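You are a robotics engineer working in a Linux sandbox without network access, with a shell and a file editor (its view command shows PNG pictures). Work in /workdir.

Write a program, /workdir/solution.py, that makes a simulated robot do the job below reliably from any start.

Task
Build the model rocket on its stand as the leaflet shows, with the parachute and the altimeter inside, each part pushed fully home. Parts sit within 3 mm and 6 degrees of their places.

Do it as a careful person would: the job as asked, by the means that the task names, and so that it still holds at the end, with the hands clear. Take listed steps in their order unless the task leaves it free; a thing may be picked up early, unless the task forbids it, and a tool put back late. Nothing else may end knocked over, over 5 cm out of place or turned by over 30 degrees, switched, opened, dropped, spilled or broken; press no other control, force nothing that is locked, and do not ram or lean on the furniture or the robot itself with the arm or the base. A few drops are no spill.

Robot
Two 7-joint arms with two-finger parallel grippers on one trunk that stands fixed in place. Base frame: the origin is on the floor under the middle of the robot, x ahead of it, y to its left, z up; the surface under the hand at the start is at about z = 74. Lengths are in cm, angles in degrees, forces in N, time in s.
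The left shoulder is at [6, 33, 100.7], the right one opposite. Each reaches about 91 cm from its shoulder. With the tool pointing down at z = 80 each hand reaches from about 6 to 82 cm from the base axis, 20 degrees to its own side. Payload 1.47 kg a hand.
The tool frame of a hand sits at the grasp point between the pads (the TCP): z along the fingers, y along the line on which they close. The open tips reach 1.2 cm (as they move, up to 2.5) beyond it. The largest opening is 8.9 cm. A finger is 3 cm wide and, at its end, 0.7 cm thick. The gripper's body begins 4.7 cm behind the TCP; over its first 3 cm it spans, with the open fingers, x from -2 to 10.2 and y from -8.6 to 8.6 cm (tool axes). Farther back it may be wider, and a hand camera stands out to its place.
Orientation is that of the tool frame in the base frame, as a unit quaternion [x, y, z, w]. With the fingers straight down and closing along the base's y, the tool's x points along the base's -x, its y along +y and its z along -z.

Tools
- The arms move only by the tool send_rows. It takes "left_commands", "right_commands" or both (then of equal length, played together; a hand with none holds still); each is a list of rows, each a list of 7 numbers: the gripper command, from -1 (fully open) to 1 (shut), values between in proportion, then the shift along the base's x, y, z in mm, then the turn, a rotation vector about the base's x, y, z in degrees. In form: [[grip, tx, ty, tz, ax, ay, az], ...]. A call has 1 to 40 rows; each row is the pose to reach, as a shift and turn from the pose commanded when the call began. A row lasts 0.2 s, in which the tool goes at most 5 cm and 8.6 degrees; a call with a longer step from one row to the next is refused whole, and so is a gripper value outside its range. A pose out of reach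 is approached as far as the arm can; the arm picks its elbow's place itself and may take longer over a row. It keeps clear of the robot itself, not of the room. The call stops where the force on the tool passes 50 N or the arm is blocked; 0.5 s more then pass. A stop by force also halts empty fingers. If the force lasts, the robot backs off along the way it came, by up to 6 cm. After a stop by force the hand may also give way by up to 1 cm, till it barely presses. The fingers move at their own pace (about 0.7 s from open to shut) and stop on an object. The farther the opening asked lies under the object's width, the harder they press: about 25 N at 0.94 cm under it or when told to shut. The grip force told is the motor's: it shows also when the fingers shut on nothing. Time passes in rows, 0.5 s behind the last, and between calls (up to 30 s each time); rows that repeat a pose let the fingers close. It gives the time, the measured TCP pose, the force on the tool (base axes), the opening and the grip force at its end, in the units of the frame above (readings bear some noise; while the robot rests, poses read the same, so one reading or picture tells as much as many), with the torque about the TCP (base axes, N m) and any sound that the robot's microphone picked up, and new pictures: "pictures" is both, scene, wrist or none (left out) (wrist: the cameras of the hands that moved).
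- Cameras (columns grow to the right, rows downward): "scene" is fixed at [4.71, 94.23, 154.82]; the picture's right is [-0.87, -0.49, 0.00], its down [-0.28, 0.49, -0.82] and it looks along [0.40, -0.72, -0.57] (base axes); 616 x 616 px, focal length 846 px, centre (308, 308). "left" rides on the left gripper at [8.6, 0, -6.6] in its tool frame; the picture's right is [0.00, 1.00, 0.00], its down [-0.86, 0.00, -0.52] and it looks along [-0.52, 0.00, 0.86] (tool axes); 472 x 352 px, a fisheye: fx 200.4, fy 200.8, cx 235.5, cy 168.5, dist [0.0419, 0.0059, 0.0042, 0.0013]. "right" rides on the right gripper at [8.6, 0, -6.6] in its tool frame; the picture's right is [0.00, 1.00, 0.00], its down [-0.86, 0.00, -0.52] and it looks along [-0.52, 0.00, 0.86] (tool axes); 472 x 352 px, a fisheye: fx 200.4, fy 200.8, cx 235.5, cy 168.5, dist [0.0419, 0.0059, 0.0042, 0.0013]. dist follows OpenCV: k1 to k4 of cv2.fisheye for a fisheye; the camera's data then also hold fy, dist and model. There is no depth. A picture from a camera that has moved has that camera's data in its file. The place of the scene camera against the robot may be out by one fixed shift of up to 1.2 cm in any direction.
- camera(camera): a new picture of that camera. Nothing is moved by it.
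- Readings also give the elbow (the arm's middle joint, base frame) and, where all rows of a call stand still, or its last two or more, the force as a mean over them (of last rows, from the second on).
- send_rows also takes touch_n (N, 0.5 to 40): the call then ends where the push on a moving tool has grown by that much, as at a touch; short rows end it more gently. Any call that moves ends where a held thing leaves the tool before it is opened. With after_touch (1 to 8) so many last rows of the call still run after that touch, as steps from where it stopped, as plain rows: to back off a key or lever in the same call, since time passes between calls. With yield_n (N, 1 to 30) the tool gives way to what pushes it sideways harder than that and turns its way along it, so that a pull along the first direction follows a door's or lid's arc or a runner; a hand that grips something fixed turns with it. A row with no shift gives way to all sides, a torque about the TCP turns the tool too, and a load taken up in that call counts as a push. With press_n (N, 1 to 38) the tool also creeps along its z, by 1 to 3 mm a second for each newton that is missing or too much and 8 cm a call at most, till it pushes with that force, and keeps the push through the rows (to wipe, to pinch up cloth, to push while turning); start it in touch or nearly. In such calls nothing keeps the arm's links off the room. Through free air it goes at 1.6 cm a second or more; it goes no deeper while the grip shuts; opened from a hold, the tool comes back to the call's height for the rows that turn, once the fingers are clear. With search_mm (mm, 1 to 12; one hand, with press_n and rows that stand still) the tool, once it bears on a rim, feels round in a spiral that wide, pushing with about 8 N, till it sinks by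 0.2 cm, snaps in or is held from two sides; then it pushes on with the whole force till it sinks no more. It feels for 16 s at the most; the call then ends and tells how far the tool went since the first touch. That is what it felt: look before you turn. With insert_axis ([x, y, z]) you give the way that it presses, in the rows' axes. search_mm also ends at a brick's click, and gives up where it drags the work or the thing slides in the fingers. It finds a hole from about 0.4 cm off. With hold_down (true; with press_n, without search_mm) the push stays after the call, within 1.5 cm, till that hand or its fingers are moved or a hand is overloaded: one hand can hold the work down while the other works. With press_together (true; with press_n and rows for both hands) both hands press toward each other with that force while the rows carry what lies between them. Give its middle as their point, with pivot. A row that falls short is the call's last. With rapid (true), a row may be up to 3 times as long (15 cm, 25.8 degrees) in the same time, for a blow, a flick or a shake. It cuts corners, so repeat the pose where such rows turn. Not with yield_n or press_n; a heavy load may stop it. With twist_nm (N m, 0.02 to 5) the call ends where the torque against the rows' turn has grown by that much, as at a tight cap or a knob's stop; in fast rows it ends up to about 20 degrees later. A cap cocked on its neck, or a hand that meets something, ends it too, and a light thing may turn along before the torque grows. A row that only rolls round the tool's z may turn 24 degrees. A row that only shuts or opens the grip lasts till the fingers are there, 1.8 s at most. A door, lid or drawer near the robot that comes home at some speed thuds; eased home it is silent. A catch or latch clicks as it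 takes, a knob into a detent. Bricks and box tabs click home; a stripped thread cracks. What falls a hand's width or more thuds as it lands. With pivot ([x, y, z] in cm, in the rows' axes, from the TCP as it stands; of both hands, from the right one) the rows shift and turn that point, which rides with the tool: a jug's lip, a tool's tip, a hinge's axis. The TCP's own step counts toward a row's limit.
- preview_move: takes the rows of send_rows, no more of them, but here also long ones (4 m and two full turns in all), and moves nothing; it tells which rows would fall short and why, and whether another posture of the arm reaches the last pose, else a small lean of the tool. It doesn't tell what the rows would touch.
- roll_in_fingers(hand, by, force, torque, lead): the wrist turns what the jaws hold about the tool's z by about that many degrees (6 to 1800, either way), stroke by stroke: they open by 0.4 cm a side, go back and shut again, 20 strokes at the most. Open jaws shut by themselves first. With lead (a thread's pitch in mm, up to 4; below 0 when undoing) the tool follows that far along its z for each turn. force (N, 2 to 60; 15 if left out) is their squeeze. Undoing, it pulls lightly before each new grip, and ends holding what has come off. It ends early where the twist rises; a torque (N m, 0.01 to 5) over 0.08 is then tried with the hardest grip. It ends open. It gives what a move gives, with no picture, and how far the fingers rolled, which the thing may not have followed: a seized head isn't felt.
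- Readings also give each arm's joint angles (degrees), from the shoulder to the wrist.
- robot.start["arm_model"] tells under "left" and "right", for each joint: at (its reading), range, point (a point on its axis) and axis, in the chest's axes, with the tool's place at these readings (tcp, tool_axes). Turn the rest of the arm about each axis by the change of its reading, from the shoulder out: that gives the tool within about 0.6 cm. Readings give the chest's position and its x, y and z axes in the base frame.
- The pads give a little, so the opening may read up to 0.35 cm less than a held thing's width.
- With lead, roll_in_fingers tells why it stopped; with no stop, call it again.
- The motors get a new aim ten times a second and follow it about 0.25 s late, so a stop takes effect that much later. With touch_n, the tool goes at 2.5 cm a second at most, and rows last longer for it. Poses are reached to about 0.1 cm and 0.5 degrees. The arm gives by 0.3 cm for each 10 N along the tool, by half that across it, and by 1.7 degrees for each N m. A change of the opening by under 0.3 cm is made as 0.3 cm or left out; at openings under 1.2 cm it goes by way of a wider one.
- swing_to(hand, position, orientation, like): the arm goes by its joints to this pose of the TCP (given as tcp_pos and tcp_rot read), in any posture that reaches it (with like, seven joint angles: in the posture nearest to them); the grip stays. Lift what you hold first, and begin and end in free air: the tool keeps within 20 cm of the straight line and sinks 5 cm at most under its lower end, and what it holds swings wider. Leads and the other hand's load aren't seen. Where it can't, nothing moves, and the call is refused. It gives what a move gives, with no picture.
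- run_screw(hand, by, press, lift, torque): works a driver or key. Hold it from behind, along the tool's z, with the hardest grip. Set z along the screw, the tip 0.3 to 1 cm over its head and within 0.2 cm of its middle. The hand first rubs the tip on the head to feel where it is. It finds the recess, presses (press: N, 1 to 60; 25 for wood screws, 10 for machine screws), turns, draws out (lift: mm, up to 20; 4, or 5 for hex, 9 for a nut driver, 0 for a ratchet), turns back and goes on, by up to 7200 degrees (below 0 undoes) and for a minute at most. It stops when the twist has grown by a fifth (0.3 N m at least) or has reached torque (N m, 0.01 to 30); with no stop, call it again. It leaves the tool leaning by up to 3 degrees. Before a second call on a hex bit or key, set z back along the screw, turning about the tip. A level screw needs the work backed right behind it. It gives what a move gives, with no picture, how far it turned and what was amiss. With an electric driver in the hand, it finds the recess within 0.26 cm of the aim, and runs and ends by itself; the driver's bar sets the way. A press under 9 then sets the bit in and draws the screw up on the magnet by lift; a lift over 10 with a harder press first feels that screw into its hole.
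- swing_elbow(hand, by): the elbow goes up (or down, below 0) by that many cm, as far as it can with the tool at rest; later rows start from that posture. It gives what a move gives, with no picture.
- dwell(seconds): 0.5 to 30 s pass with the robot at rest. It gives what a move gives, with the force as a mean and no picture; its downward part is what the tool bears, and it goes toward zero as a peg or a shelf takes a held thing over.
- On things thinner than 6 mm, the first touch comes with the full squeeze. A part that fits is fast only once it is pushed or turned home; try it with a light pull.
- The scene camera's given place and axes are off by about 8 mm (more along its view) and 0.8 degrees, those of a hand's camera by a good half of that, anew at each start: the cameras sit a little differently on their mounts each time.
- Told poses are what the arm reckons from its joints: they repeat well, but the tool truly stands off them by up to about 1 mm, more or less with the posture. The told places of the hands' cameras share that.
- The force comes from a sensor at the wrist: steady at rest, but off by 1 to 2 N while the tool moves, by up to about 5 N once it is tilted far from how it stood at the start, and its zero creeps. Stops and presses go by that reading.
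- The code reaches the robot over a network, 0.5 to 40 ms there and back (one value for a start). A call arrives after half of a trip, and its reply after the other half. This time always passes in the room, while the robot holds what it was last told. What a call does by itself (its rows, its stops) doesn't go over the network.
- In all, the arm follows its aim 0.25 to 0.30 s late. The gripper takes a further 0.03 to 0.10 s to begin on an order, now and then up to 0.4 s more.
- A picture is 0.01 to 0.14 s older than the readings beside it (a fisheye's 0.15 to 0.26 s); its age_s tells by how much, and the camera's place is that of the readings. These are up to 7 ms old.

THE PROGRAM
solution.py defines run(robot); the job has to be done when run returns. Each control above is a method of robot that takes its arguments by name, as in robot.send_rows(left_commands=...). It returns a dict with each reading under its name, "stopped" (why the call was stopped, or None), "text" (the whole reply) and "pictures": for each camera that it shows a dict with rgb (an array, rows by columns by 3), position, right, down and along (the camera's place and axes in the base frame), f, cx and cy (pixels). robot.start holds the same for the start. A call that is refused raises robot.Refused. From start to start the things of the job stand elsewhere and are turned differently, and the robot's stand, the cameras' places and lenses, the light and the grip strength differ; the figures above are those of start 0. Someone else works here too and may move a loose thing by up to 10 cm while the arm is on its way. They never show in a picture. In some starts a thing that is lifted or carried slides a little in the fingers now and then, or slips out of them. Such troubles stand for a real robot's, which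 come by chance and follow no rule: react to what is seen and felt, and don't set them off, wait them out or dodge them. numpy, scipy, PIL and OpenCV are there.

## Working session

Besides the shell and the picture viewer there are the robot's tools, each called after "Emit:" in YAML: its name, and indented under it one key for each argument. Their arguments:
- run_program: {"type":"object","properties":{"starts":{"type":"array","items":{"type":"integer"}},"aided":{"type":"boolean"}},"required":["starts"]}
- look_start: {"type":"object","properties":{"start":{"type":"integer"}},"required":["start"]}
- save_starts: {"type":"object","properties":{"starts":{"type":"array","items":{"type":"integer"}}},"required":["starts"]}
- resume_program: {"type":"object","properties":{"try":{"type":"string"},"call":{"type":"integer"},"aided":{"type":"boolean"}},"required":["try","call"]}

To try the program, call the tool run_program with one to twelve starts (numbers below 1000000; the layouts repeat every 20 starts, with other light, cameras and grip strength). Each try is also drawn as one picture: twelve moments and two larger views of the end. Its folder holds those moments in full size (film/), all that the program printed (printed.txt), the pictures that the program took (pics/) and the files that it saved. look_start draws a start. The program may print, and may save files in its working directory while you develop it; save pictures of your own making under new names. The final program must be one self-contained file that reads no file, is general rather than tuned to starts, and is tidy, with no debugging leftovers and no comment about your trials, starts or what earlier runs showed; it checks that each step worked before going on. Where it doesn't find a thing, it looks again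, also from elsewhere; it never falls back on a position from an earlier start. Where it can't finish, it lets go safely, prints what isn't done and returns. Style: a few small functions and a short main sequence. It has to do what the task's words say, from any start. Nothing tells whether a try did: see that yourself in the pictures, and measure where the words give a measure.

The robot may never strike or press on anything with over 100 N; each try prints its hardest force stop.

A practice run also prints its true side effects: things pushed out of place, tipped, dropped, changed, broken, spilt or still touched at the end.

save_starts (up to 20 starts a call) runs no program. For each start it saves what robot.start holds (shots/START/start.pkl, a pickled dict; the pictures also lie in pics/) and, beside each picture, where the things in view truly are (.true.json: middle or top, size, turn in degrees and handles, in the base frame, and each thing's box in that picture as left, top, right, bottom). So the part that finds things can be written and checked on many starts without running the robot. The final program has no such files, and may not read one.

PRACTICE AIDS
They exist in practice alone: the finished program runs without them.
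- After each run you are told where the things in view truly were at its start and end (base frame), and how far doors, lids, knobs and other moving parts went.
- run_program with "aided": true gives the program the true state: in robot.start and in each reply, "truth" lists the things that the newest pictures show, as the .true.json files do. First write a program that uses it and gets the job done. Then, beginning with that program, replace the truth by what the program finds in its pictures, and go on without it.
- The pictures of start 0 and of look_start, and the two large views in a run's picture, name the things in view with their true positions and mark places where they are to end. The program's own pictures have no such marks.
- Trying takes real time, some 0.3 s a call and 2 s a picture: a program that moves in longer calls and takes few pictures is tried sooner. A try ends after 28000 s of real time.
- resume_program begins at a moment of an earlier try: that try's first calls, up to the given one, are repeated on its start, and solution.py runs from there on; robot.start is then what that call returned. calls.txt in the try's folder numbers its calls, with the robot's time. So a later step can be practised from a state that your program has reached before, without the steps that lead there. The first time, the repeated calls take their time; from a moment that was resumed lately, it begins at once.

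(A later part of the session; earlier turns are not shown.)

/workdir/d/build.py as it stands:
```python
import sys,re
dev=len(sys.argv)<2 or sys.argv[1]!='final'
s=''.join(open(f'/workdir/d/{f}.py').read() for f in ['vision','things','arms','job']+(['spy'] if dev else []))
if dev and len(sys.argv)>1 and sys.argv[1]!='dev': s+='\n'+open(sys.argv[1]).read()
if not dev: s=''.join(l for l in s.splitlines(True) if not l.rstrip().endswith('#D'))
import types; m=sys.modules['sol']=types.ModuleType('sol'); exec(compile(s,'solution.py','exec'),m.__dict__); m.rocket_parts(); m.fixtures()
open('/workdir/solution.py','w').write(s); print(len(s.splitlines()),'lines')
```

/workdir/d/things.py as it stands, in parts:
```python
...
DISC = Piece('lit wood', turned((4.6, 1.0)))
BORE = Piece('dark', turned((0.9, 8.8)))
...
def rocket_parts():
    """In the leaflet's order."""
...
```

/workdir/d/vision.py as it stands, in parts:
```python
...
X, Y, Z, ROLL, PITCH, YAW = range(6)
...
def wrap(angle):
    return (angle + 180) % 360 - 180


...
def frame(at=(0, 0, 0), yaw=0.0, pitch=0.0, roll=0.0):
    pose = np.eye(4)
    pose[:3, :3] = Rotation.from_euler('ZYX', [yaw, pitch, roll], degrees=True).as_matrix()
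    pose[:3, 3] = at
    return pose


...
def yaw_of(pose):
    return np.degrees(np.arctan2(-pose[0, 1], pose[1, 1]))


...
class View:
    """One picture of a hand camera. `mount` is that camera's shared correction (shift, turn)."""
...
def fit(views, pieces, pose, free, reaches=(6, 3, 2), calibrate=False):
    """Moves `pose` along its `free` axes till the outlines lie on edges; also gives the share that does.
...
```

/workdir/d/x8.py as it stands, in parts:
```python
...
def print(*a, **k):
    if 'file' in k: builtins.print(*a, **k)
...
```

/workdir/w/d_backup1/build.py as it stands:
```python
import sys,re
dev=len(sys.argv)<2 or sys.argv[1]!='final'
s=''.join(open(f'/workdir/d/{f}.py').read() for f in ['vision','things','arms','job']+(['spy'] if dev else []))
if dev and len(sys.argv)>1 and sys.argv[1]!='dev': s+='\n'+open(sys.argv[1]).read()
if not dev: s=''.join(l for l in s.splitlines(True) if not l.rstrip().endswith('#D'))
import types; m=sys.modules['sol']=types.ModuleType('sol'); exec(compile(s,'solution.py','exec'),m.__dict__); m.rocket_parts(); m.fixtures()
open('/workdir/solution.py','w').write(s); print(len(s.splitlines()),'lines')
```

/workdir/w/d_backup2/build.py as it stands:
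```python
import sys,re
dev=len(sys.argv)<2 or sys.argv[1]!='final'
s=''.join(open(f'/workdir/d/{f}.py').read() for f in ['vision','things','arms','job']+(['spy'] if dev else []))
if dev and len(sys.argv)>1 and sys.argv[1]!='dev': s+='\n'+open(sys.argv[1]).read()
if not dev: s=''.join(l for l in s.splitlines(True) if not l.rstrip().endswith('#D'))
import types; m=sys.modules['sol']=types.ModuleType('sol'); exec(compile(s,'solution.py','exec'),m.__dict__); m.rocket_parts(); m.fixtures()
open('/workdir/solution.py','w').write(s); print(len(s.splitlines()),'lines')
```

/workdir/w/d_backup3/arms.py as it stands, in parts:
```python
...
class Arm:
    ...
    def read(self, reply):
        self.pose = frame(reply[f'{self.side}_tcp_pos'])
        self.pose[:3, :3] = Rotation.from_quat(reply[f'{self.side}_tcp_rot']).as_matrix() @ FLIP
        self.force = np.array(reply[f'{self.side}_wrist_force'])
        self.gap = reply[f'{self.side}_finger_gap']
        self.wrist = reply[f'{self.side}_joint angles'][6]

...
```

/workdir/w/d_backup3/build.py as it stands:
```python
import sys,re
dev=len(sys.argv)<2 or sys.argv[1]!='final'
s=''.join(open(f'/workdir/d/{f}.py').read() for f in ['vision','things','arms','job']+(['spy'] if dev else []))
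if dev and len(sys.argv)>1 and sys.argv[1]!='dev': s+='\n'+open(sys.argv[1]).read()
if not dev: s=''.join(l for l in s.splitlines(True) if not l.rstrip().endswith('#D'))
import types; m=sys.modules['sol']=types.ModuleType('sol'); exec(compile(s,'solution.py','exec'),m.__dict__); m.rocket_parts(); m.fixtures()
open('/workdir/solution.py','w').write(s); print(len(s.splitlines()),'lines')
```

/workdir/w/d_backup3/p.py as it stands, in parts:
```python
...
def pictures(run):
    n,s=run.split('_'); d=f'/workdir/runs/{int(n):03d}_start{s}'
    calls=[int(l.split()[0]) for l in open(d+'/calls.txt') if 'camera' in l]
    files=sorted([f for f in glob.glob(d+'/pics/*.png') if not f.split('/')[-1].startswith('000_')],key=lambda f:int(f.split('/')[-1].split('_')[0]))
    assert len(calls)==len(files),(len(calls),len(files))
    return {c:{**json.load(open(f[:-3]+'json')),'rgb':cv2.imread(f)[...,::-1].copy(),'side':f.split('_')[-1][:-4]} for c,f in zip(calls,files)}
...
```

```bash
cd /workdir && grep -v "guess\|stock\|   z " runs/045_start61/out.txt | cut -c1-200 | head -50
```

```text
  36   9   277 seek fin holder [47.64 21.95 74.8 ] err [ 0.   -0.15 -0.1 ] true [47.6, 22.1, 74.9] tilt 0/0
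  36   9   277 fins [0.54 0.54 0.   0.   0.28 0.18]
  50  13   312 seek fin 1 [42.14 13.27 76.9 ] err [-0.   -0.16  0.  ] true [42.0, 13.4, 76.9] tilt 90/90
  53  13   326 grasp fin 1 left yaw -149.12 up 1.00 rel 0.00 cost 0.33 room 2.31
  57  14   333    confirm fin 1 0.87 [0.   0.02 0.03] err [-0.04 -0.16  0.  ] true [42.0, 13.4, 76.9] tilt 90/90
  60  14   338    shut 0.41 [-0.5 -0.4 -0.3]
  69  15   354    confirm fin 1 0.76 [ 0.19 -0.18  0.  ] err [0.21 0.21 0.16] true [42.0, -14.2, 110.4] tilt 0/0
  72  15   360    shut 0.41 [-2.4  0.2  0.2]
  80  16   379    in hand fin 1 0.32 [ 0. -0.  0.] gap 0.41 TRUE [-0.12 -0.01 -0.19] tilt 0
  80  16   379    axis 0.70 [0.02 0.  ] -0.31 [0.0]
  82  16   384    touch [ 0.    0.   -0.12] [-0.1  0.1  0.8]
  85  16   390    touch [0. 0. 0.] [ 0.1 -0.1  0.4]
  85  16   390    TILT -0.07
  89  16   399    touch [0.13 0.   0.  ] [0.3 0.  0.2]
  98  16   410 entered fin 1 right 0 [-0.02  0.09]
 108  16   426 home 0.14 [-1.3 -1.3  8.1]
 118  18   438 seated fin 1 0.74 [-0.15  0.01  0.05] err [ 0.29 -0.05  0.  ] true [47.6, 4.0, 78.2] tilt 0/1 [0.0]
 118  18   438 TROUBLE enough
 124  18   449 END []
```

```bash
cd /workdir && python3 d/build.py final && grep -n "#D\|note(\|SPY\|truth\|open(\|traceback" solution.py; awk 'length>140' solution.py | wc -l; python3 -m pyflakes solution.py 2>/dev/null; cp solution.py w/final_b.py
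```

```text
1095 lines
0
```

Emit:
run_program:
  starts: [300,301,302,303,304,307]

```text
start 300: the program ran to its end; ended at 1025 s after 613 calls; force stops 0; side effects: none; picture: runs/046_start300/film.png
truly, at the start (base frame, cm): rocket fin middle [54.6, 33.2, 77.3], turned -1.0 degrees; rocket fin middle [54.5, 28.7, 77.3], turned -1.0 degrees; rocket fin middle [54.5, 24.2, 77.3], turned -1.0 degrees; white body tube middle [64.9, 8.5, 78.5], turned 90.0 degrees; packed parachute middle [57.6, -4.2, 76.4], turned -96.0 degrees; blue coupler middle [41.5, -1.3, 75.7], turned 0.0 degrees; rocket altimeter middle [59.5, 11.6, 75.7], turned 178.0 degrees; clear payload tube middle [53.8, -16.8, 76.8], turned -74.0 degrees; red nose cone middle [47.5, 15.8, 77.8], turned -16.0 degrees; fin holder middle [54.4, 28.7, 74.9], turned -91.0 degrees; folded teal t-shirt middle [48.8, 54.8, 77.1], turned -89.0 degrees; rocket tail middle [53.1, 4.0, 79.0], turned -90.0 degrees; folded teal t-shirt middle [49.1, 55.2, 75.0], turned -91.0 degrees
truly, at the end (base frame, cm): rocket fin middle [50.3, -0.1, 78.2], turned -120.0 degrees; rocket fin middle [50.3, 8.2, 78.2], turned 120.0 degrees; rocket fin middle [57.6, 4.1, 78.2], turned 0.0 degrees; white body tube middle [52.8, 4.0, 85.3], turned 80.0 degrees; blue coupler middle [52.8, 4.0, 90.3], turned -92.0 degrees; rocket altimeter middle [52.7, 4.0, 92.7], turned 134.0 degrees; clear payload tube middle [52.8, 4.0, 93.8], turned -53.0 degrees; red nose cone middle [52.8, 4.0, 99.2], turned -26.0 degrees; folded teal t-shirt middle [48.8, 54.8, 77.1], turned -89.0 degrees; folded teal t-shirt middle [49.1, 55.2, 75.0], turned -91.0 degrees; fin holder middle [54.5, 29.1, 74.9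], turned -89.0 degrees
Trouble: the coupler slipped out of the fingers
The rocket is built.

start 301: the program ran to its end; ended at 775 s after 481 calls; force stops 0; side effects: none; picture: runs/046_start301/film.png
truly, at the start (base frame, cm): rocket fin middle [45.3, 26.0, 77.3], turned 32.0 degrees; rocket fin middle [47.7, 22.2, 77.3], turned 32.0 degrees; rocket fin middle [50.0, 18.4, 77.3], turned 32.0 degrees; white body tube middle [53.4, -11.0, 78.5], turned 125.0 degrees; packed parachute middle [31.2, -14.7, 76.4], turned 115.0 degrees; blue coupler middle [43.2, -6.1, 75.7], turned 55.0 degrees; rocket altimeter middle [58.7, 22.2, 75.7], turned 157.0 degrees; clear payload tube middle [64.8, -19.7, 76.8], turned -107.0 degrees; red nose cone middle [57.1, 5.5, 77.8], turned -6.0 degrees; rocket tail middle [43.1, 4.0, 79.0], turned -90.0 degrees; fin holder middle [47.6, 22.1, 74.9], turned -58.0 degrees; rocket leaflet middle [73.3, 7.9, 87.3], turned -84.0 degrees; folded teal t-shirt middle [38.8, 54.8, 77.1], turned -89.0 degrees; folded teal t-shirt middle [39.1, 55.2, 75.0], turned -91.0 degrees
truly, at the end (base frame, cm): rocket fin middle [40.4, -0.2, 78.2], turned -119.0 degrees; rocket fin middle [40.3, 8.1, 78.2], turned 121.0 degrees; rocket fin middle [47.6, 4.0, 78.2], turned 1.0 degrees; white body tube middle [42.8, 3.9, 85.3], turned 137.0 degrees; blue coupler middle [42.8, 3.9, 90.3], turned 73.0 degrees; rocket altimeter middle [42.7, 3.9, 92.7], turned 128.0 degrees; clear payload tube middle [42.8, 3.8, 93.8], turned -82.0 degrees; red nose cone middle [42.8, 3.8, 99.2], turned -3.0 degrees; folded teal t-shirt middle [38.8, 54.8, 77.1], turned -89.0 degrees; folded teal t-shirt middle [39.1, 55.2,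 75.0], turned -91.0 degrees
The rocket is built.

start 302: the program ran to its end; ended at 734 s after 469 calls; force stops 0; side effects: none; picture: runs/046_start302/film.png
truly, at the start (base frame, cm): rocket fin middle [40.3, 19.7, 77.3], turned 3.0 degrees; rocket fin middle [40.5, 15.2, 77.3], turned 3.0 degrees; rocket fin middle [40.8, 10.7, 77.3], turned 3.0 degrees; white body tube middle [53.8, 17.0, 78.5], turned 5.0 degrees; packed parachute middle [23.7, -2.2, 76.4], turned 126.0 degrees; blue coupler middle [55.0, -11.3, 75.7], turned -21.0 degrees; rocket altimeter middle [45.4, 27.3, 75.7], turned -119.0 degrees; clear payload tube middle [55.9, 7.3, 76.8], turned 168.0 degrees; red nose cone middle [29.2, 21.5, 77.8], turned -5.0 degrees; rocket tail middle [43.1, -1.0, 79.0], turned -90.0 degrees; rocket leaflet middle [74.0, 0.8, 87.3], turned -95.0 degrees; fin holder middle [40.4, 15.2, 74.9], turned -87.0 degrees; folded teal t-shirt middle [38.8, 49.8, 77.1], turned -89.0 degrees; folded teal t-shirt middle [39.1, 50.2, 75.0], turned -91.0 degrees
truly, at the end (base frame, cm): rocket fin middle [40.3, -5.1, 78.2], turned -120.0 degrees; rocket fin middle [40.3, 3.2, 78.2], turned 120.0 degrees; rocket fin middle [47.6, -1.0, 78.2], turned 0.0 degrees; white body tube middle [42.7, -1.0, 85.3], turned -23.0 degrees; blue coupler middle [42.7, -1.1, 90.3], turned -20.0 degrees; rocket altimeter middle [42.7, -1.0, 92.7], turned -161.0 degrees; clear payload tube middle [42.7, -1.0, 93.8], turned 162.0 degrees; red nose cone middle [42.7, -1.0, 99.2], turned -57.0 degrees; folded teal t-shirt middle [38.8, 49.8, 77.1], turned -89.0 degrees; folded teal t-shirt middle [39.1, 50.2, 75.0], turned -91.0 degrees
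The rocket is built.

start 303: the program ran to its end; ended at 1612 s after 895 calls; force stops 0; side effects: rkt chute on the floor; picture: runs/046_start303/film.png
truly, at the start (base frame, cm): rocket fin middle [35.1, 16.4, 77.3], turned 9.0 degrees; rocket fin middle [35.8, 12.0, 77.3], turned 9.0 degrees; rocket fin middle [36.6, 7.6, 77.3], turned 9.0 degrees; white body tube middle [43.3, -23.3, 78.5], turned 64.0 degrees; packed parachute middle [32.5, -7.3, 76.4], turned -129.0 degrees; blue coupler middle [55.9, -20.2, 75.7], turned -139.0 degrees; rocket altimeter middle [61.1, -12.0, 75.7], turned 79.0 degrees; clear payload tube middle [32.9, -17.8, 76.8], turned -108.0 degrees; red nose cone middle [59.6, 6.6, 77.8], turned 18.0 degrees; rocket tail middle [48.1, -11.0, 79.0], turned -90.0 degrees; fin holder middle [35.7, 12.0, 74.9], turned -81.0 degrees; folded teal t-shirt middle [43.8, 39.8, 77.1], turned -89.0 degrees; folded teal t-shirt middle [44.1, 40.2, 75.0], turned -91.0 degrees
truly, at the end (base frame, cm): rocket fin middle [45.3, -15.2, 78.2], turned -120.0 degrees; rocket fin middle [45.4, -6.8, 78.2], turned 120.0 degrees; rocket fin middle [52.6, -11.0, 78.2], turned 0.0 degrees; white body tube middle [47.7, -11.0, 85.3], turned 83.0 degrees; blue coupler middle [55.9, -20.2, 75.7], turned -139.0 degrees; rocket altimeter middle [61.1, -12.0, 75.7], turned 79.0 degrees; clear payload tube middle [33.6, -18.9, 76.8], turned -109.0 degrees; red nose cone middle [59.6, 6.6, 77.8], turned 18.0 degrees; folded teal t-shirt middle [43.8, 39.8, 77.1], turned -89.0 degrees; folded teal t-shirt middle [44.1, 40.2, 75.0], turned -91.0 degrees
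Trouble: the parachute slipped out of the fingers
Trouble: the parachute was not found
Trouble: the parachute was not found
Trouble: the parachute was not found
Trouble: the parachute was not found
Trouble: the parachute was not found
Trouble: the parachute was not found
Not fitted: parachute, coupler, altimeter, clear tube, nose cone

start 304: the program ran to its end; ended at 762 s after 490 calls; force stops 0; side effects: none; picture: runs/046_start304/film.png
truly, at the start (base frame, cm): rocket fin middle [48.1, 17.7, 77.3], turned -27.0 degrees; rocket fin middle [46.0, 13.7, 77.3], turned -27.0 degrees; rocket fin middle [44.0, 9.7, 77.3], turned -27.0 degrees; white body tube middle [38.9, -38.7, 78.5], turned -8.0 degrees; packed parachute middle [53.6, -22.1, 76.4], turned 65.0 degrees; blue coupler middle [28.0, -22.5, 75.7], turned -114.0 degrees; rocket altimeter middle [48.7, -10.9, 75.7], turned 152.0 degrees; clear payload tube middle [30.5, -5.0, 76.8], turned 70.0 degrees; red nose cone middle [56.4, -5.9, 77.8], turned 44.0 degrees; rocket tail middle [43.1, -6.0, 79.0], turned -90.0 degrees; fin holder middle [45.9, 13.7, 74.9], turned -117.0 degrees; rocket leaflet middle [72.1, -10.2, 87.3], turned -89.0 degrees
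truly, at the end (base frame, cm): rocket fin middle [40.4, -10.2, 78.2], turned -120.0 degrees; rocket fin middle [40.4, -1.8, 78.2], turned 120.0 degrees; rocket fin middle [47.7, -6.0, 78.2], turned 0.0 degrees; white body tube middle [42.8, -6.0, 85.3], turned 48.0 degrees; packed parachute middle [42.7, -6.1, 85.2], turned 55.0 degrees; blue coupler middle [42.8, -6.0, 90.3], turned -70.0 degrees; rocket altimeter middle [42.8, -6.0, 92.7], turned 161.0 degrees; clear payload tube middle [42.7, -6.0, 93.8], turned 54.0 degrees; red nose cone middle [42.7, -6.0, 99.2], turned 46.0 degrees; folded teal t-shirt middle [38.8, 44.8, 77.1], turned -89.0 degrees; folded teal t-shirt middle [39.1, 45.2, 75.0], turned -91.0 degrees
The rocket is built.

start 307: the program ran to its end; ended at 1215 s after 719 calls; force stops 0; side effects: none; picture: runs/046_start307/film.png
truly, at the start (base frame, cm): rocket fin middle [28.9, 8.3, 77.3], turned 2.0 degrees; rocket fin middle [29.0, 3.8, 77.3], turned 2.0 degrees; rocket fin middle [29.1, -0.7, 77.3], turned 2.0 degrees; white body tube middle [44.2, -34.5, 78.5], turned 120.0 degrees; packed parachute middle [31.1, -10.0, 76.4], turned 28.0 degrees; blue coupler middle [49.8, -13.4, 75.7], turned -159.0 degrees; rocket altimeter middle [56.7, 22.3, 75.7], turned 112.0 degrees; clear payload tube middle [28.5, -30.5, 76.8], turned -78.0 degrees; red nose cone middle [44.0, 6.7, 77.8], turned -174.0 degrees; folded teal t-shirt middle [38.8, 39.8, 77.1], turned -89.0 degrees; rocket tail middle [43.1, -11.0, 79.0], turned -90.0 degrees; folded teal t-shirt middle [39.1, 40.2, 75.0], turned -91.0 degrees; fin holder middle [28.9, 3.8, 74.9], turned -88.0 degrees; rocket leaflet middle [70.3, -10.5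, 87.3], turned -83.0 degrees
truly, at the end (base frame, cm): rocket fin middle [40.3, -15.1, 78.2], turned -122.0 degrees; rocket fin middle [40.9, -6.6, 78.3], turned 110.0 degrees; rocket fin middle [47.7, -11.1, 78.2], turned -2.0 degrees; white body tube middle [42.8, -11.0, 85.3], turned 163.0 degrees; blue coupler middle [42.8, -11.0, 90.3], turned -93.0 degrees; rocket altimeter middle [42.9, -11.1, 92.7], turned -44.0 degrees; clear payload tube middle [42.8, -11.0, 93.8], turned -46.0 degrees; red nose cone middle [42.8, -11.0, 99.2], turned 173.0 degrees; folded teal t-shirt middle [38.8, 39.8, 77.1], turned -89.0 degrees; folded teal t-shirt middle [39.1, 40.2, 75.0], turned -91.0 degrees
Trouble: the coupler is not where it was
Trouble: the altimeter slipped out of the fingers
Trouble: the clear tube slipped out of the fingers
The rocket is built.
```

View /workdir/runs/046_start307/film.png

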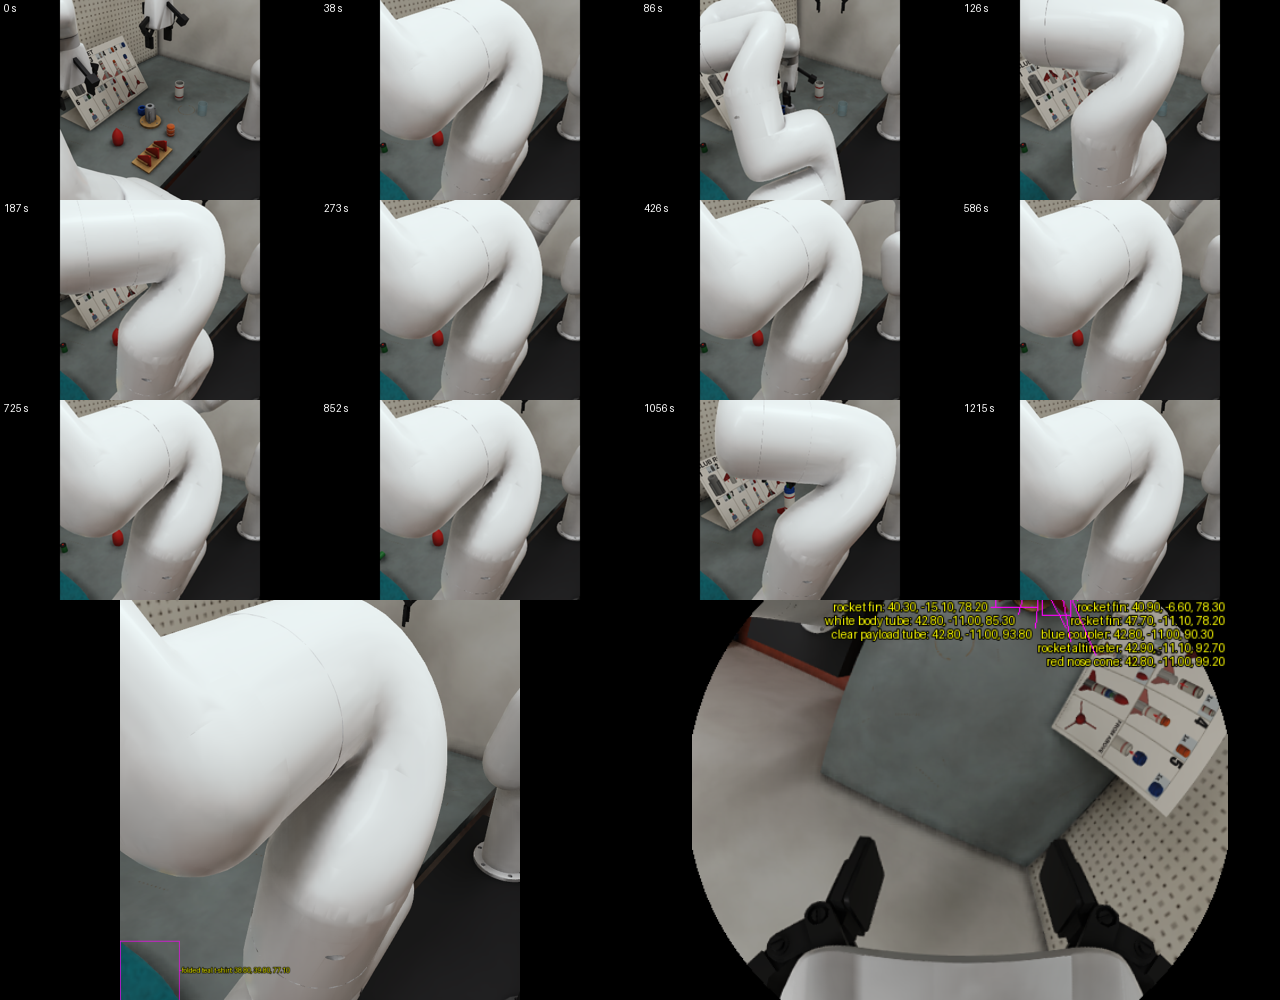

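```bash
cd /workdir && cat d/p.py; ls runs/046_start307 runs/046_start307/film; ls runs/046_start307/pics | grep png | tr '\n' ' '; head -5 runs/046_start307/calls.txt; cat runs/046_start307/pics/$(ls runs/046_start307/pics | grep json | sed -n 30p)
```

```text
# usage: p.py run_start scale cols crop|full call,call,...
import sys,glob,cv2,json,numpy as np
def pictures(run):
    n,s=run.split('_'); d=f'/workdir/runs/{int(n):03d}_start{s}'
    calls=[int(l.split()[0]) for l in open(d+'/calls.txt') if 'camera' in l]
    files=sorted([f for f in glob.glob(d+'/pics/*.png') if not f.split('/')[-1].startswith('000_')],key=lambda f:int(f.split('/')[-1].split('_')[0]))
    assert len(calls)==len(files),(len(calls),len(files))
    return {c:{**json.load(open(f[:-3]+'json')),'rgb':cv2.imread(f)[...,::-1].copy(),'side':f.split('_')[-1][:-4]} for c,f in zip(calls,files)}
if __name__=='__main__':
    sys.path.insert(0,'/workdir/w')
    from mont import mont
    P=pictures(sys.argv[1]); ims=[]
    for c in sys.argv[5].split(','):
        im=P[int(c)]['rgb']
        if sys.argv[4]=='crop': im=im[60:290,126:346]
        im=cv2.resize(np.ascontiguousarray(im),None,fx=float(sys.argv[2]),fy=float(sys.argv[2]),interpolation=cv2.INTER_CUBIC); cv2.putText(im,c,(5,15),0,0.5,(255,255,0),1); ims.append(im)
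    mont(ims,int(sys.argv[3]),'/workdir/w/m.png')
runs/046_start307:
calls.txt
film
film.png
pics
printed.txt
solution.py

runs/046_start307/film:
00_0s.png
01_38s.png
02_86s.png
03_126s.png
04_187s.png
05_273s.png
06_426s.png
07_586s.png
08_725s.png
09_852s.png
10_1056s.png
11_1215s.png
000_left.png 000_right.png 000_scene.png 008_left.png 012_left.png 017_left.png 023_right.png 027_right.png 032_right.png 039_right.png 042_right.png 046_right.png 049_right.png 053_right.png 056_right.png 060_right.png 068_left.png 071_left.png 075_left.png 078_left.png 082_left.png 085_left.png 089_left.png 096_left.png 100_left.png 103_left.png 107_left.png 116_right.png 124_left.png 128_left.png 132_left.png 138_right.png 142_right.png 146_right.png 152_right.png 155_right.png 159_right.png 162_right.png 170_right.png 174_right.png 190_right.png 198_right.png 236_right.png 240_right.png 246_right.png 255_right.png 288_right.png 323_right.png 326_right.png 334_left.png 343_left.png 378_left.png 381_left.png 387_right.png 390_right.png 399_right.png 418_right.png 421_right.png 427_right.png 430_right.png 439_right.png 456_right.png 459_right.png 466_right.png 469_right.png 477_right.png 495_right.png 498_right.png 504_left.png 507_left.png 519_right.png 522_right.png 527_left.png 530_left.png 534_left.png 539_right.png 542_right.png 547_right.png 552_left.png 555_left.png 558_left.png 561_left.png 568_left.png 571_left.png 583_right.png 586_right.png 598_right.png 614_right.png 617_right.png 624_right.png 627_right.png 640_right.png 643_right.png 648_left.png 651_left.png 655_left.png 661_right.png 664_right.png 668_right.png 673_left.png 676_left.png 679_left.png 682_left.png 689_left.png 692_left.png 704_right.png 707_right.png 719_right.png 734_right.png 737_right.png 743_left.png 746_left.png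 755_left.png 773_left.png 776_left.png 1 1.0 s send_rows
2 3.5 s swing_to
3 4.5 s send_rows
4 6.5 s swing_to
5 8.1 s send_rows
{"position": [39.98, 4.94, 114.58], "right": [-0.3429, 0.9393, -0.0015], "down": [0.803, 0.294, 0.5185], "along": [0.4874, 0.1766, -0.8551], "f": 200.4, "cx": 235.5, "cy": 168.5, "fy": 200.8, "dist": [0.0419, 0.0059, 0.0042, 0.0013], "model": "fisheye", "age_s": 0.202}
```

```bash
cd /workdir && grep camera runs/046_start307/calls.txt | awk '{printf "%s ", $1}'; echo; python3 - <<'E'
import sys; sys.path.insert(0,'/workdir/d')
from p import pictures
P=pictures('46_307')
exec(open('/workdir/d/t.py').read())
parts=rocket_parts(); fin=parts[0]
M={'left':np.zeros(6),'right':np.zeros(6)}
ks=sorted(P)
# calibrate
for side,sel in (('right',ks[6:13]),('left',ks[13:20])):
    V=[View(P[k],M[side]) for k in sel]
    pose,_=fit(V,[DISC],frame((42.8,-11,74)),[X,Y],(16,8),calibrate=True); pose,sh=fit(V,[DISC,BORE],pose,[X,Y],calibrate=True); print(side,sh,pose[:3,3],M[side])
    M[side+'ax']=pose
for k in ks[24:]:
    side=P[k]['side']; v=View(P[k],M[side]); out=[]
    for slot in (0,120,240):
        seat=M[side+'ax']@frame(yaw=slot)@frame((2.02,0,1.7))
        best=max((fit([v],fin.pieces,seat@frame(yaw=y),[YAW],(4,2)) for y in (-10,-5,0,5,10)),key=lambda r:r[1])
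        out.append('%6.1f (%.2f)'%(wrap(yaw_of(best[0])-slot),best[1]) if best[1]>.3 else '     -       ')
    if any('(' in o for o in out): print(k,side,np.round(P[k]['position']),*out)
E
```

```text
7 10 14 19 22 26 31 34 37 40 43 46 49 54 57 60 63 66 69 72 77 80 83 86 93 100 103 107 112 115 119 124 127 130 133 140 143 157 165 200 203 209 217 248 281 284 291 300 333 336 342 345 353 371 374 380 383 391 408 411 417 420 428 445 448 454 457 468 471 476 479 483 488 491 495 500 503 506 509 515 518 530 533 544 560 563 569 572 585 588 593 596 600 605 608 612 617 620 623 626 632 635 647 650 661 676 679 685 688 696 714 717 
right 0.9112688553682342 [ 42.81 -10.87  74.  ] [-0.18 -0.13 -0.43  0.13 -0.04 -0.63]
left 0.9140832595217007 [ 42.93 -11.    74.  ] [-0.24  0.41 -0.41 -0.26  0.08  0.42]
200 right [ 43. -11.  94.]    0.3 (0.66)      -             -       
203 right [50. -2. 94.]    0.6 (0.66)      -             -       
217 right [ 43. -11.  97.]    0.6 (0.76)      -             -       
248 right [ 43. -11.  97.]    0.4 (0.76)      -             -       
281 right [ 43. -11.  94.]   -2.5 (0.64)   -1.6 (0.61)      -       
284 right [47.  0. 94.]   -3.0 (0.73)   -1.4 (0.66)      -       
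291 left [37.  8. 91.]      -          -0.6 (0.88)      -       
300 left [ 43. -11.  97.]   -1.5 (0.76)   -1.2 (0.72)      -       
333 left [ 43. -11.  94.]   -3.1 (0.65)   -1.0 (0.66)   -4.0 (0.43)
336 left [ 47. -22.  94.]   -3.2 (0.66)      -          -4.0 (0.69)
342 right [ 48. -27.  94.]      -             -          -3.5 (0.81)
353 right [40. -2. 99.]   -3.9 (0.65)   -1.2 (0.62)   -3.7 (0.51)
371 right [ 43. -11. 101.]   -1.9 (0.52)   -2.2 (0.57)   -3.3 (0.44)
374 right [ 50.  -1. 101.]   -1.3 (0.71)   -1.9 (0.74)      -       
380 right [23. -8. 90.]      -             -          -3.0 (0.40)
383 right [23. -8. 87.]      -             -          -2.2 (0.34)
391 right [ 36.  -5. 106.]      -          -2.4 (0.82)   -3.6 (0.65)
408 right [ 43. -11. 101.]   -1.8 (0.47)   -2.2 (0.65)   -3.5 (0.47)
411 right [ 44.   1. 101.]   -0.3 (0.66)   -1.0 (0.72)      -       
417 right [ 40. -17.  89.]      -             -          -3.7 (0.57)
420 right [ 40. -17.  84.]      -             -          -3.5 (0.64)
428 right [ 40.  -3. 103.]   -1.8 (0.63)   -1.2 (0.77)   -3.9 (0.58)
445 right [ 43. -11. 103.]   -2.2 (0.55)   -1.9 (0.60)   -3.2 (0.41)
448 right [ 49.  -1. 103.]   -2.2 (0.73)   -1.7 (0.72)      -       
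468 right [ 43. -11. 105.]   -2.5 (0.56)   -1.7 (0.63)   -3.1 (0.46)
471 right [ 47.   0. 105.]   -2.3 (0.75)   -1.5 (0.65)      -       
476 left [ 30.  26. 115.]   -2.5 (0.70)    0.8 (0.60)   -3.8 (0.46)
479 left [ 40.   5. 115.]   -3.1 (0.69)    0.8 (0.65)   -3.3 (0.48)
483 left [ 51.  10. 115.]   -3.7 (0.78)   -3.8 (0.60)      -       
488 right [ 30. -26. 115.]   -2.2 (0.53)   -1.7 (0.66)   -3.4 (0.89)
491 right [ 40.  -5. 115.]   -3.1 (0.60)   -1.0 (0.90)   -3.4 (0.62)
495 right [ 51. -10. 115.]   -2.9 (0.82)   -2.4 (0.56)   -3.1 (0.52)
506 left [65. 29. 93.]   -5.0 (0.59)      -             -       
530 right [ 42. -20. 124.]   -3.4 (0.80)      -          -3.1 (0.60)
533 right [ 42. -20. 120.]   -3.2 (0.74)      -          -2.9 (0.49)
544 right [ 48. -18. 106.]   -2.7 (0.79)      -          -3.5 (0.72)
560 right [ 43. -11. 105.]   -2.4 (0.64)   -1.8 (0.57)   -2.8 (0.48)
563 right [ 54. -13. 106.]   -2.2 (0.82)   -1.7 (0.43)   -3.5 (0.46)
585 right [ 43. -11. 108.]   -1.8 (0.70)  -12.1 (0.60)   -2.5 (0.54)
588 right [ 54. -12. 108.]   -1.2 (0.82)  -11.9 (0.49)   -3.6 (0.36)
593 left [ 30.  26. 115.]   -3.5 (0.80)   -9.7 (0.68)   -2.9 (0.42)
596 left [ 40.   5. 115.]   -1.9 (0.64)   -8.5 (0.78)   -3.7 (0.52)
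600 left [ 51.  10. 115.]   -2.7 (0.78)  -14.6 (0.49)      -       
605 right [ 30. -26. 115.]   -0.7 (0.51)  -12.7 (0.67)   -2.9 (0.82)
608 right [ 40.  -5. 115.]   -2.1 (0.58)  -12.3 (0.80)   -3.2 (0.62)
612 right [ 51. -10. 115.]   -2.1 (0.82)  -12.6 (0.54)   -3.1 (0.46)
617 left [ 27.  -5. 105.]      -          -9.4 (0.75)   -3.5 (0.71)
620 left [ 40.  -9. 105.]      -         -12.0 (0.75)   -2.8 (0.63)
623 left [ 46.   4. 105.]   -2.1 (0.76)  -11.2 (0.87)      -       
626 left [ 33.  11. 105.]   -1.8 (0.67)  -11.2 (0.86)   -3.3 (0.64)
632 left [27. -7. 89.]      -         -12.7 (0.53)   -3.1 (0.63)
635 left [27. -7. 85.]      -         -14.5 (0.34)   -1.6 (0.32)
647 right [ 42. -21. 126.]   -2.5 (0.74)      -          -3.0 (0.57)
650 right [ 42. -20. 120.]   -2.4 (0.72)      -          -2.9 (0.53)
661 right [ 48. -18. 106.]   -1.6 (0.77)      -          -2.9 (0.72)
676 right [ 43. -11. 108.]   -2.2 (0.45)  -11.9 (0.34)      -       
679 right [ 54. -13. 108.]   -1.3 (0.81)  -12.2 (0.51)   -3.4 (0.44)
685 left [42. -2. 93.]      -         -11.4 (0.82)      -       
696 left [ 39. -19. 110.]   -2.4 (0.69)  -11.1 (0.51)   -3.4 (0.82)
714 left [ 43. -11. 114.]   -2.6 (0.48)  -10.8 (0.44)   -1.8 (0.39)
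717 left [ 47. -22. 114.]   -2.4 (0.82)      -          -1.8 (0.55)
```

```bash
cd /workdir && python3 d/p.py 46_307 1.25 3 full 563,569,572,585,588,623; sed -n 563,590p runs/046_start307/calls.txt | tr '\n' ';'
```

```text
563 938.9 s camera;564 940.6 s send_rows;565 944.5 s swing_to;566 944.6 s preview_move;567 947.5 s send_rows;568 948.9 s send_rows;569 948.9 s camera;570 950.3 s send_rows;571 953.2 s send_rows;572 953.2 s camera;573 955.1 s send_rows;574 956.8 s send_rows;575 959.5 s send_rows;576 960.8 s send_rows;577 962.1 s send_rows;578 964.1 s send_rows;579 965.6 s send_rows;580 967.6 s send_rows;581 968.9 s send_rows;582 969.9 s swing_to;583 972.0 s send_rows;584 973.4 s send_rows;585 973.4 s camera;586 975.4 s send_rows;587 977.5 s send_rows;588 977.5 s camera;589 978.6 s send_rows;590 982.3 s swing_to;
```

View /workdir/w/m.png

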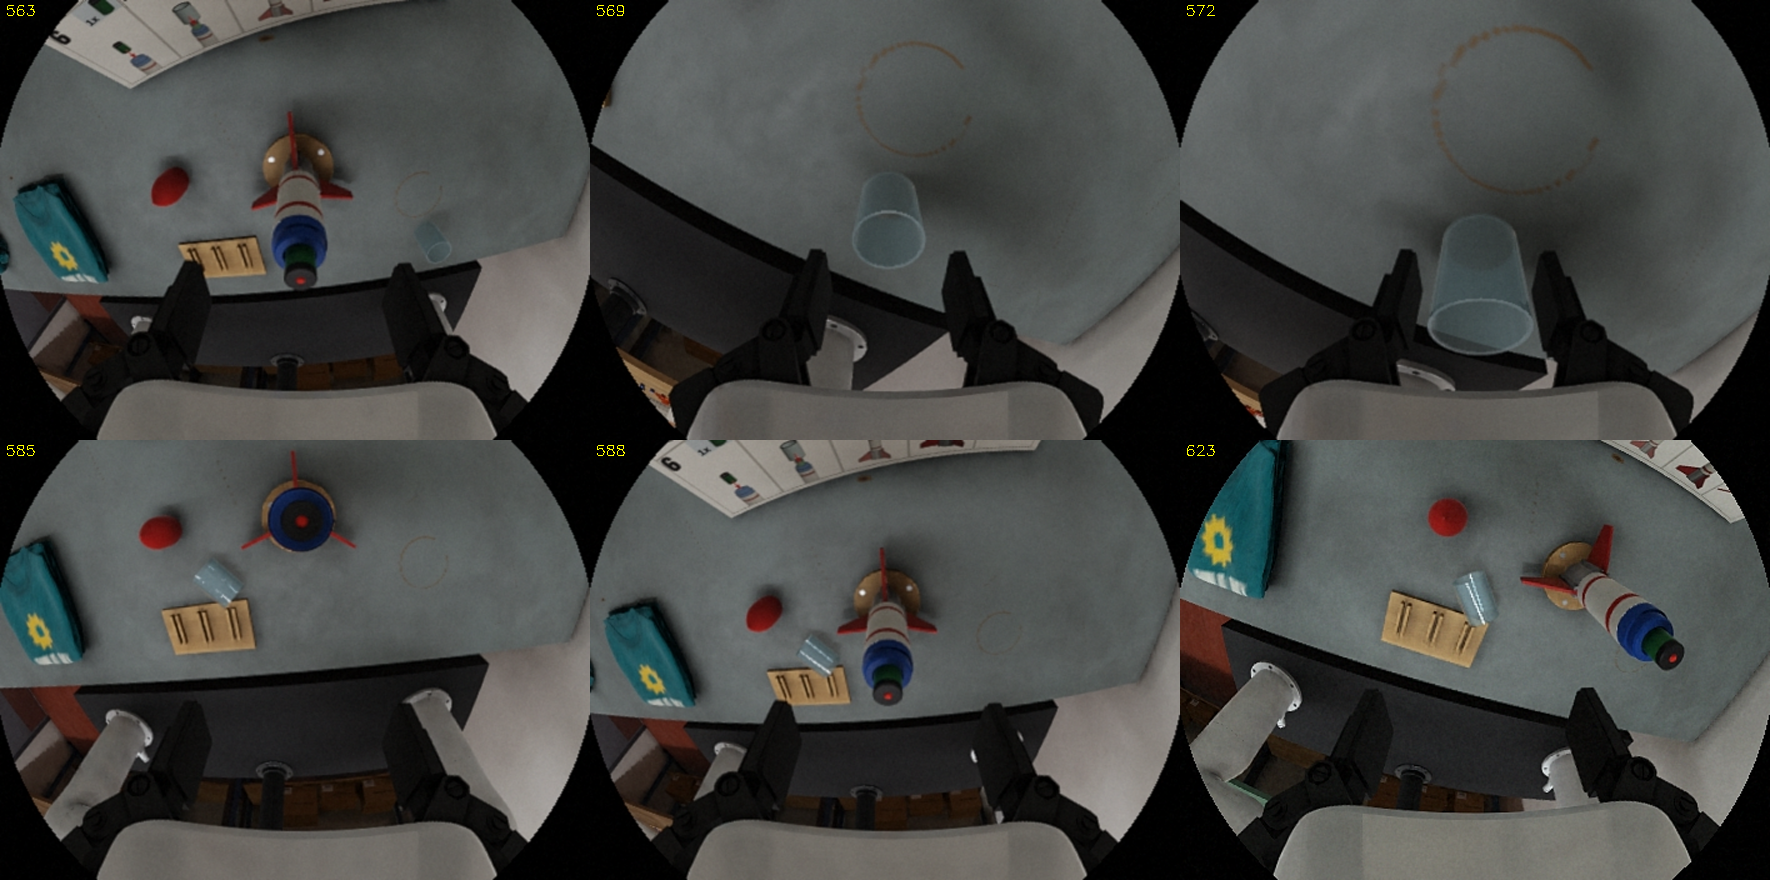

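```bash
cd /workdir && grep camera runs/046_start303/calls.txt | awk '{printf "%s ", $1}' | cut -c1-330; echo; sed -n 325,385p runs/046_start303/calls.txt | tr '\n' ';'
```

```text
7 10 14 19 22 26 31 34 37 40 43 46 49 54 57 60 63 66 69 72 77 80 83 86 93 101 135 138 144 152 185 188 195 204 238 241 247 250 258 277 280 287 290 298 301 306 309 313 318 321 325 330 333 337 342 345 349 354 357 360 363 368 371 375 380 383 387 392 395 398 401 406 409 414 417 421 426 429 433 438 441 445 450 453 457 462 465 468 471 

325 513.8 s camera;326 523.0 s send_rows;327 526.6 s swing_to;328 528.0 s send_rows;329 529.3 s send_rows;330 529.3 s camera;331 531.9 s send_rows;332 534.0 s send_rows;333 534.0 s camera;334 536.6 s send_rows;335 539.2 s send_rows;336 540.5 s send_rows;337 540.5 s camera;338 541.5 s send_rows;339 546.0 s swing_to;340 547.4 s send_rows;341 548.7 s send_rows;342 548.7 s camera;343 551.3 s send_rows;344 553.4 s send_rows;345 553.4 s camera;346 556.1 s send_rows;347 558.6 s send_rows;348 560.0 s send_rows;349 560.0 s camera;350 568.5 s send_rows;351 573.0 s swing_to;352 575.8 s send_rows;353 577.1 s send_rows;354 577.1 s camera;355 580.0 s send_rows;356 581.4 s send_rows;357 581.4 s camera;358 584.2 s send_rows;359 585.5 s send_rows;360 585.5 s camera;361 588.4 s send_rows;362 589.7 s send_rows;363 589.7 s camera;364 596.5 s send_rows;365 601.8 s swing_to;366 604.0 s send_rows;367 605.3 s send_rows;368 605.3 s camera;369 607.9 s send_rows;370 610.0 s send_rows;371 610.0 s camera;372 612.6 s send_rows;373 615.2 s send_rows;374 616.5 s send_rows;375 616.5 s camera;376 617.5 s send_rows;377 623.0 s swing_to;378 625.1 s send_rows;379 626.4 s send_rows;380 626.4 s camera;381 628.3 s send_rows;382 629.7 s send_rows;383 629.7 s camera;384 632.3 s send_rows;385 634.8 s send_rows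;
```

```bash
cd /workdir && python3 d/p.py 46_303 1.25 3 full 280,290,298,301,309,321; sed -n 280,302p runs/046_start303/calls.txt | tr '\n' ';'
```

```text
280 447.5 s camera;281 449.6 s send_rows;282 452.6 s swing_to;283 452.7 s preview_move;284 455.0 s send_rows;285 457.4 s send_rows;286 459.1 s send_rows;287 459.1 s camera;288 460.6 s send_rows;289 462.3 s send_rows;290 462.3 s camera;291 463.9 s send_rows;292 465.7 s send_rows;293 467.9 s send_rows;294 469.4 s send_rows;295 471.4 s send_rows;296 473.4 s send_rows;297 474.8 s send_rows;298 474.8 s camera;299 476.1 s send_rows;300 477.5 s send_rows;301 477.5 s camera;302 478.9 s send_rows;
```

View /workdir/w/m.png

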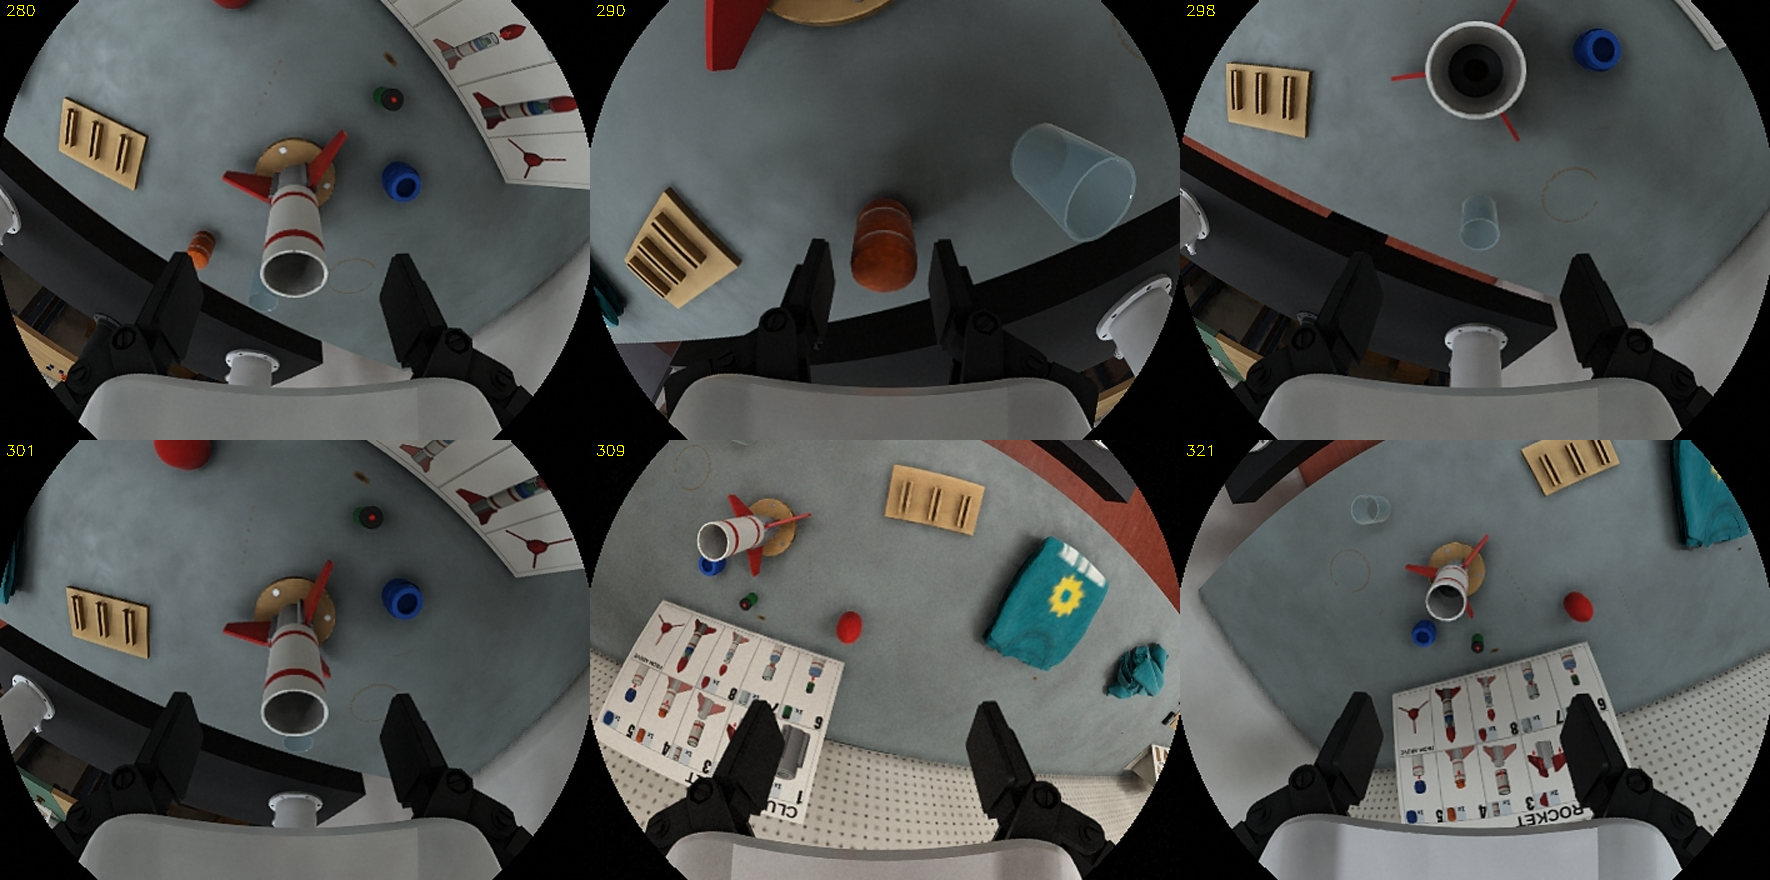

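```bash
cd /workdir && tail -4 runs/046_start307/calls.txt; cat d/spy.py | sed -n 1,88p
```

```text
716 1210.5 s send_rows
717 1210.5 s camera
718 1211.8 s send_rows
719 1214.8 s swing_to


import pickle, sys, traceback
NAMES = {'body tube': 'white body tube', 'parachute': 'packed parachute', 'coupler': 'blue coupler', 'altimeter': 'rocket altimeter',
         'clear tube': 'clear payload tube', 'nose cone': 'red nose cone', 'stand': 'rocket tail', 'fin holder': 'fin holder'}
SPY = dict(log=[], truth=[], t=0, calls=0)

np.set_printoptions(precision=2, suppress=True, linewidth=200)


def note(*a):
    with open('out.txt', 'a') as f:
        print('%4d %3d %5.0f' % (SPY['calls'], len(SPY['log']) - 1, SPY['t']), *[('%.2f' % x if isinstance(x, (float, np.floating)) else x) for x in a], file=f)


def err(thing):
    if thing.pose is None:
        return 'NONE'
    c = thing.centre()
    ts = [t for t in SPY['truth'] if t['name'] == NAMES.get(thing.name, 'rocket fin')]
    if not ts:
        return 'unseen'
    t = min(ts, key=lambda t: norm(t['centre'] - c))
    return 'err %s true %s tilt %.0f/%s' % (c - t['centre'], t['centre'], np.degrees(np.arccos(np.clip(thing.pose[2, 2], -1, 1))), t['tilt'])


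def tail_yaw():
    return [t['yaw'] + 90 for t in SPY['truth'] if 'tail' in t['name']]


def hook(spy, name, k):
    return getattr(spy.robot, name)(**k)


class Spy:
    def __init__(self, robot):
        self.robot, self.start, self.Refused = robot, robot.start, robot.Refused
        self.last = robot.start

    def __getattr__(self, name):
        def call(**k):
            r = hook(self, name, k)
            SPY['calls'] += 1
            SPY['t'] = r.get('time_s', SPY['t'])
            if 'left_tcp_pos' in r or 'right_tcp_pos' in r:
                self.last = {**self.last, **r}
            if name not in ('camera', 'preview_move'):
                with open('joints.txt', 'a') as f:
                    for side in ('left', 'right'):
                        if side + '_commands' in k or k.get('hand') == side:
                            fr, tags = sys._getframe(1), []
                            while fr and len(tags) < 5: tags.append(fr.f_code.co_name); fr = fr.f_back
                            print(SPY['calls'], side[0], np.round(r[side + '_tcp_pos']), np.round(r[side + '_joint angles']), np.round(r[side + '_elbow']), *tags[1:], file=f)
            extra = [l for l in r['text'].split('\n') if l and not l.startswith(('left_', 'right_', 'chest', 'time_s')) and 'joints allow' not in l]
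            if name not in ('camera', 'preview_move') and (r['stopped'] or extra) and not (len(extra) == 1 and 'as much as was asked' in extra[0]):
                note('   >>', name, str(extra)[:200])
            if name == 'camera':
                side = k['camera']
                if r.get('truth'):
                    seen = {t['name'] for t in r['truth']}
                    SPY['truth'] = [t for t in SPY['truth'] if t['name'] not in seen] + r['truth']
                f, tags = sys._getframe(2), []
                while f and len(tags) < 2:
                    if f.f_code.co_name not in ('look', '<listcomp>', '<genexpr>', 'surveys'):
                        tags.append(f.f_code.co_name)
                    f = f.f_back
                b = SPY['bench']
                SPY['log'].append(dict(tag='%d %s' % (len(SPY['log']), tags[0]), pic=r['pictures'][side], side=side, truth=r.get('truth'), mount=b.arms[side == 'right'].mount,
                                       poses={t.name: t.pose for t in b.others(None)}, todo=[t.name for t in b.todo],
                                       pos=self.last.get(side + '_tcp_pos'), quat=self.last.get(side + '_tcp_rot'), gap=self.last.get(side + '_finger_gap'), call=SPY['calls']))
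            return r
        return call

    def save(self):
        note('END', [t.name for t in SPY['bench'].todo])
        for e in SPY['log']:
            e['pic'] = {**e['pic'], 'rgb': cv2.imencode('.png', np.ascontiguousarray(e['pic']['rgb']))[1]}
        pickle.dump(SPY['log'], open('log.pkl', 'wb'))


def held(arm):
    thing = arm.load
    c = placed(arm.held(), thing.middle)
    ts = [t for t in SPY['truth'] if t['name'] == NAMES.get(thing.name, 'rocket fin')]
    if not ts:
        return ''
    t = min(ts, key=lambda t: norm(t['centre'] - c))
    return 'TRUE %s tilt %s' % ((t['centre'] - c) @ arm.held()[:3, :3], t['tilt'])
```

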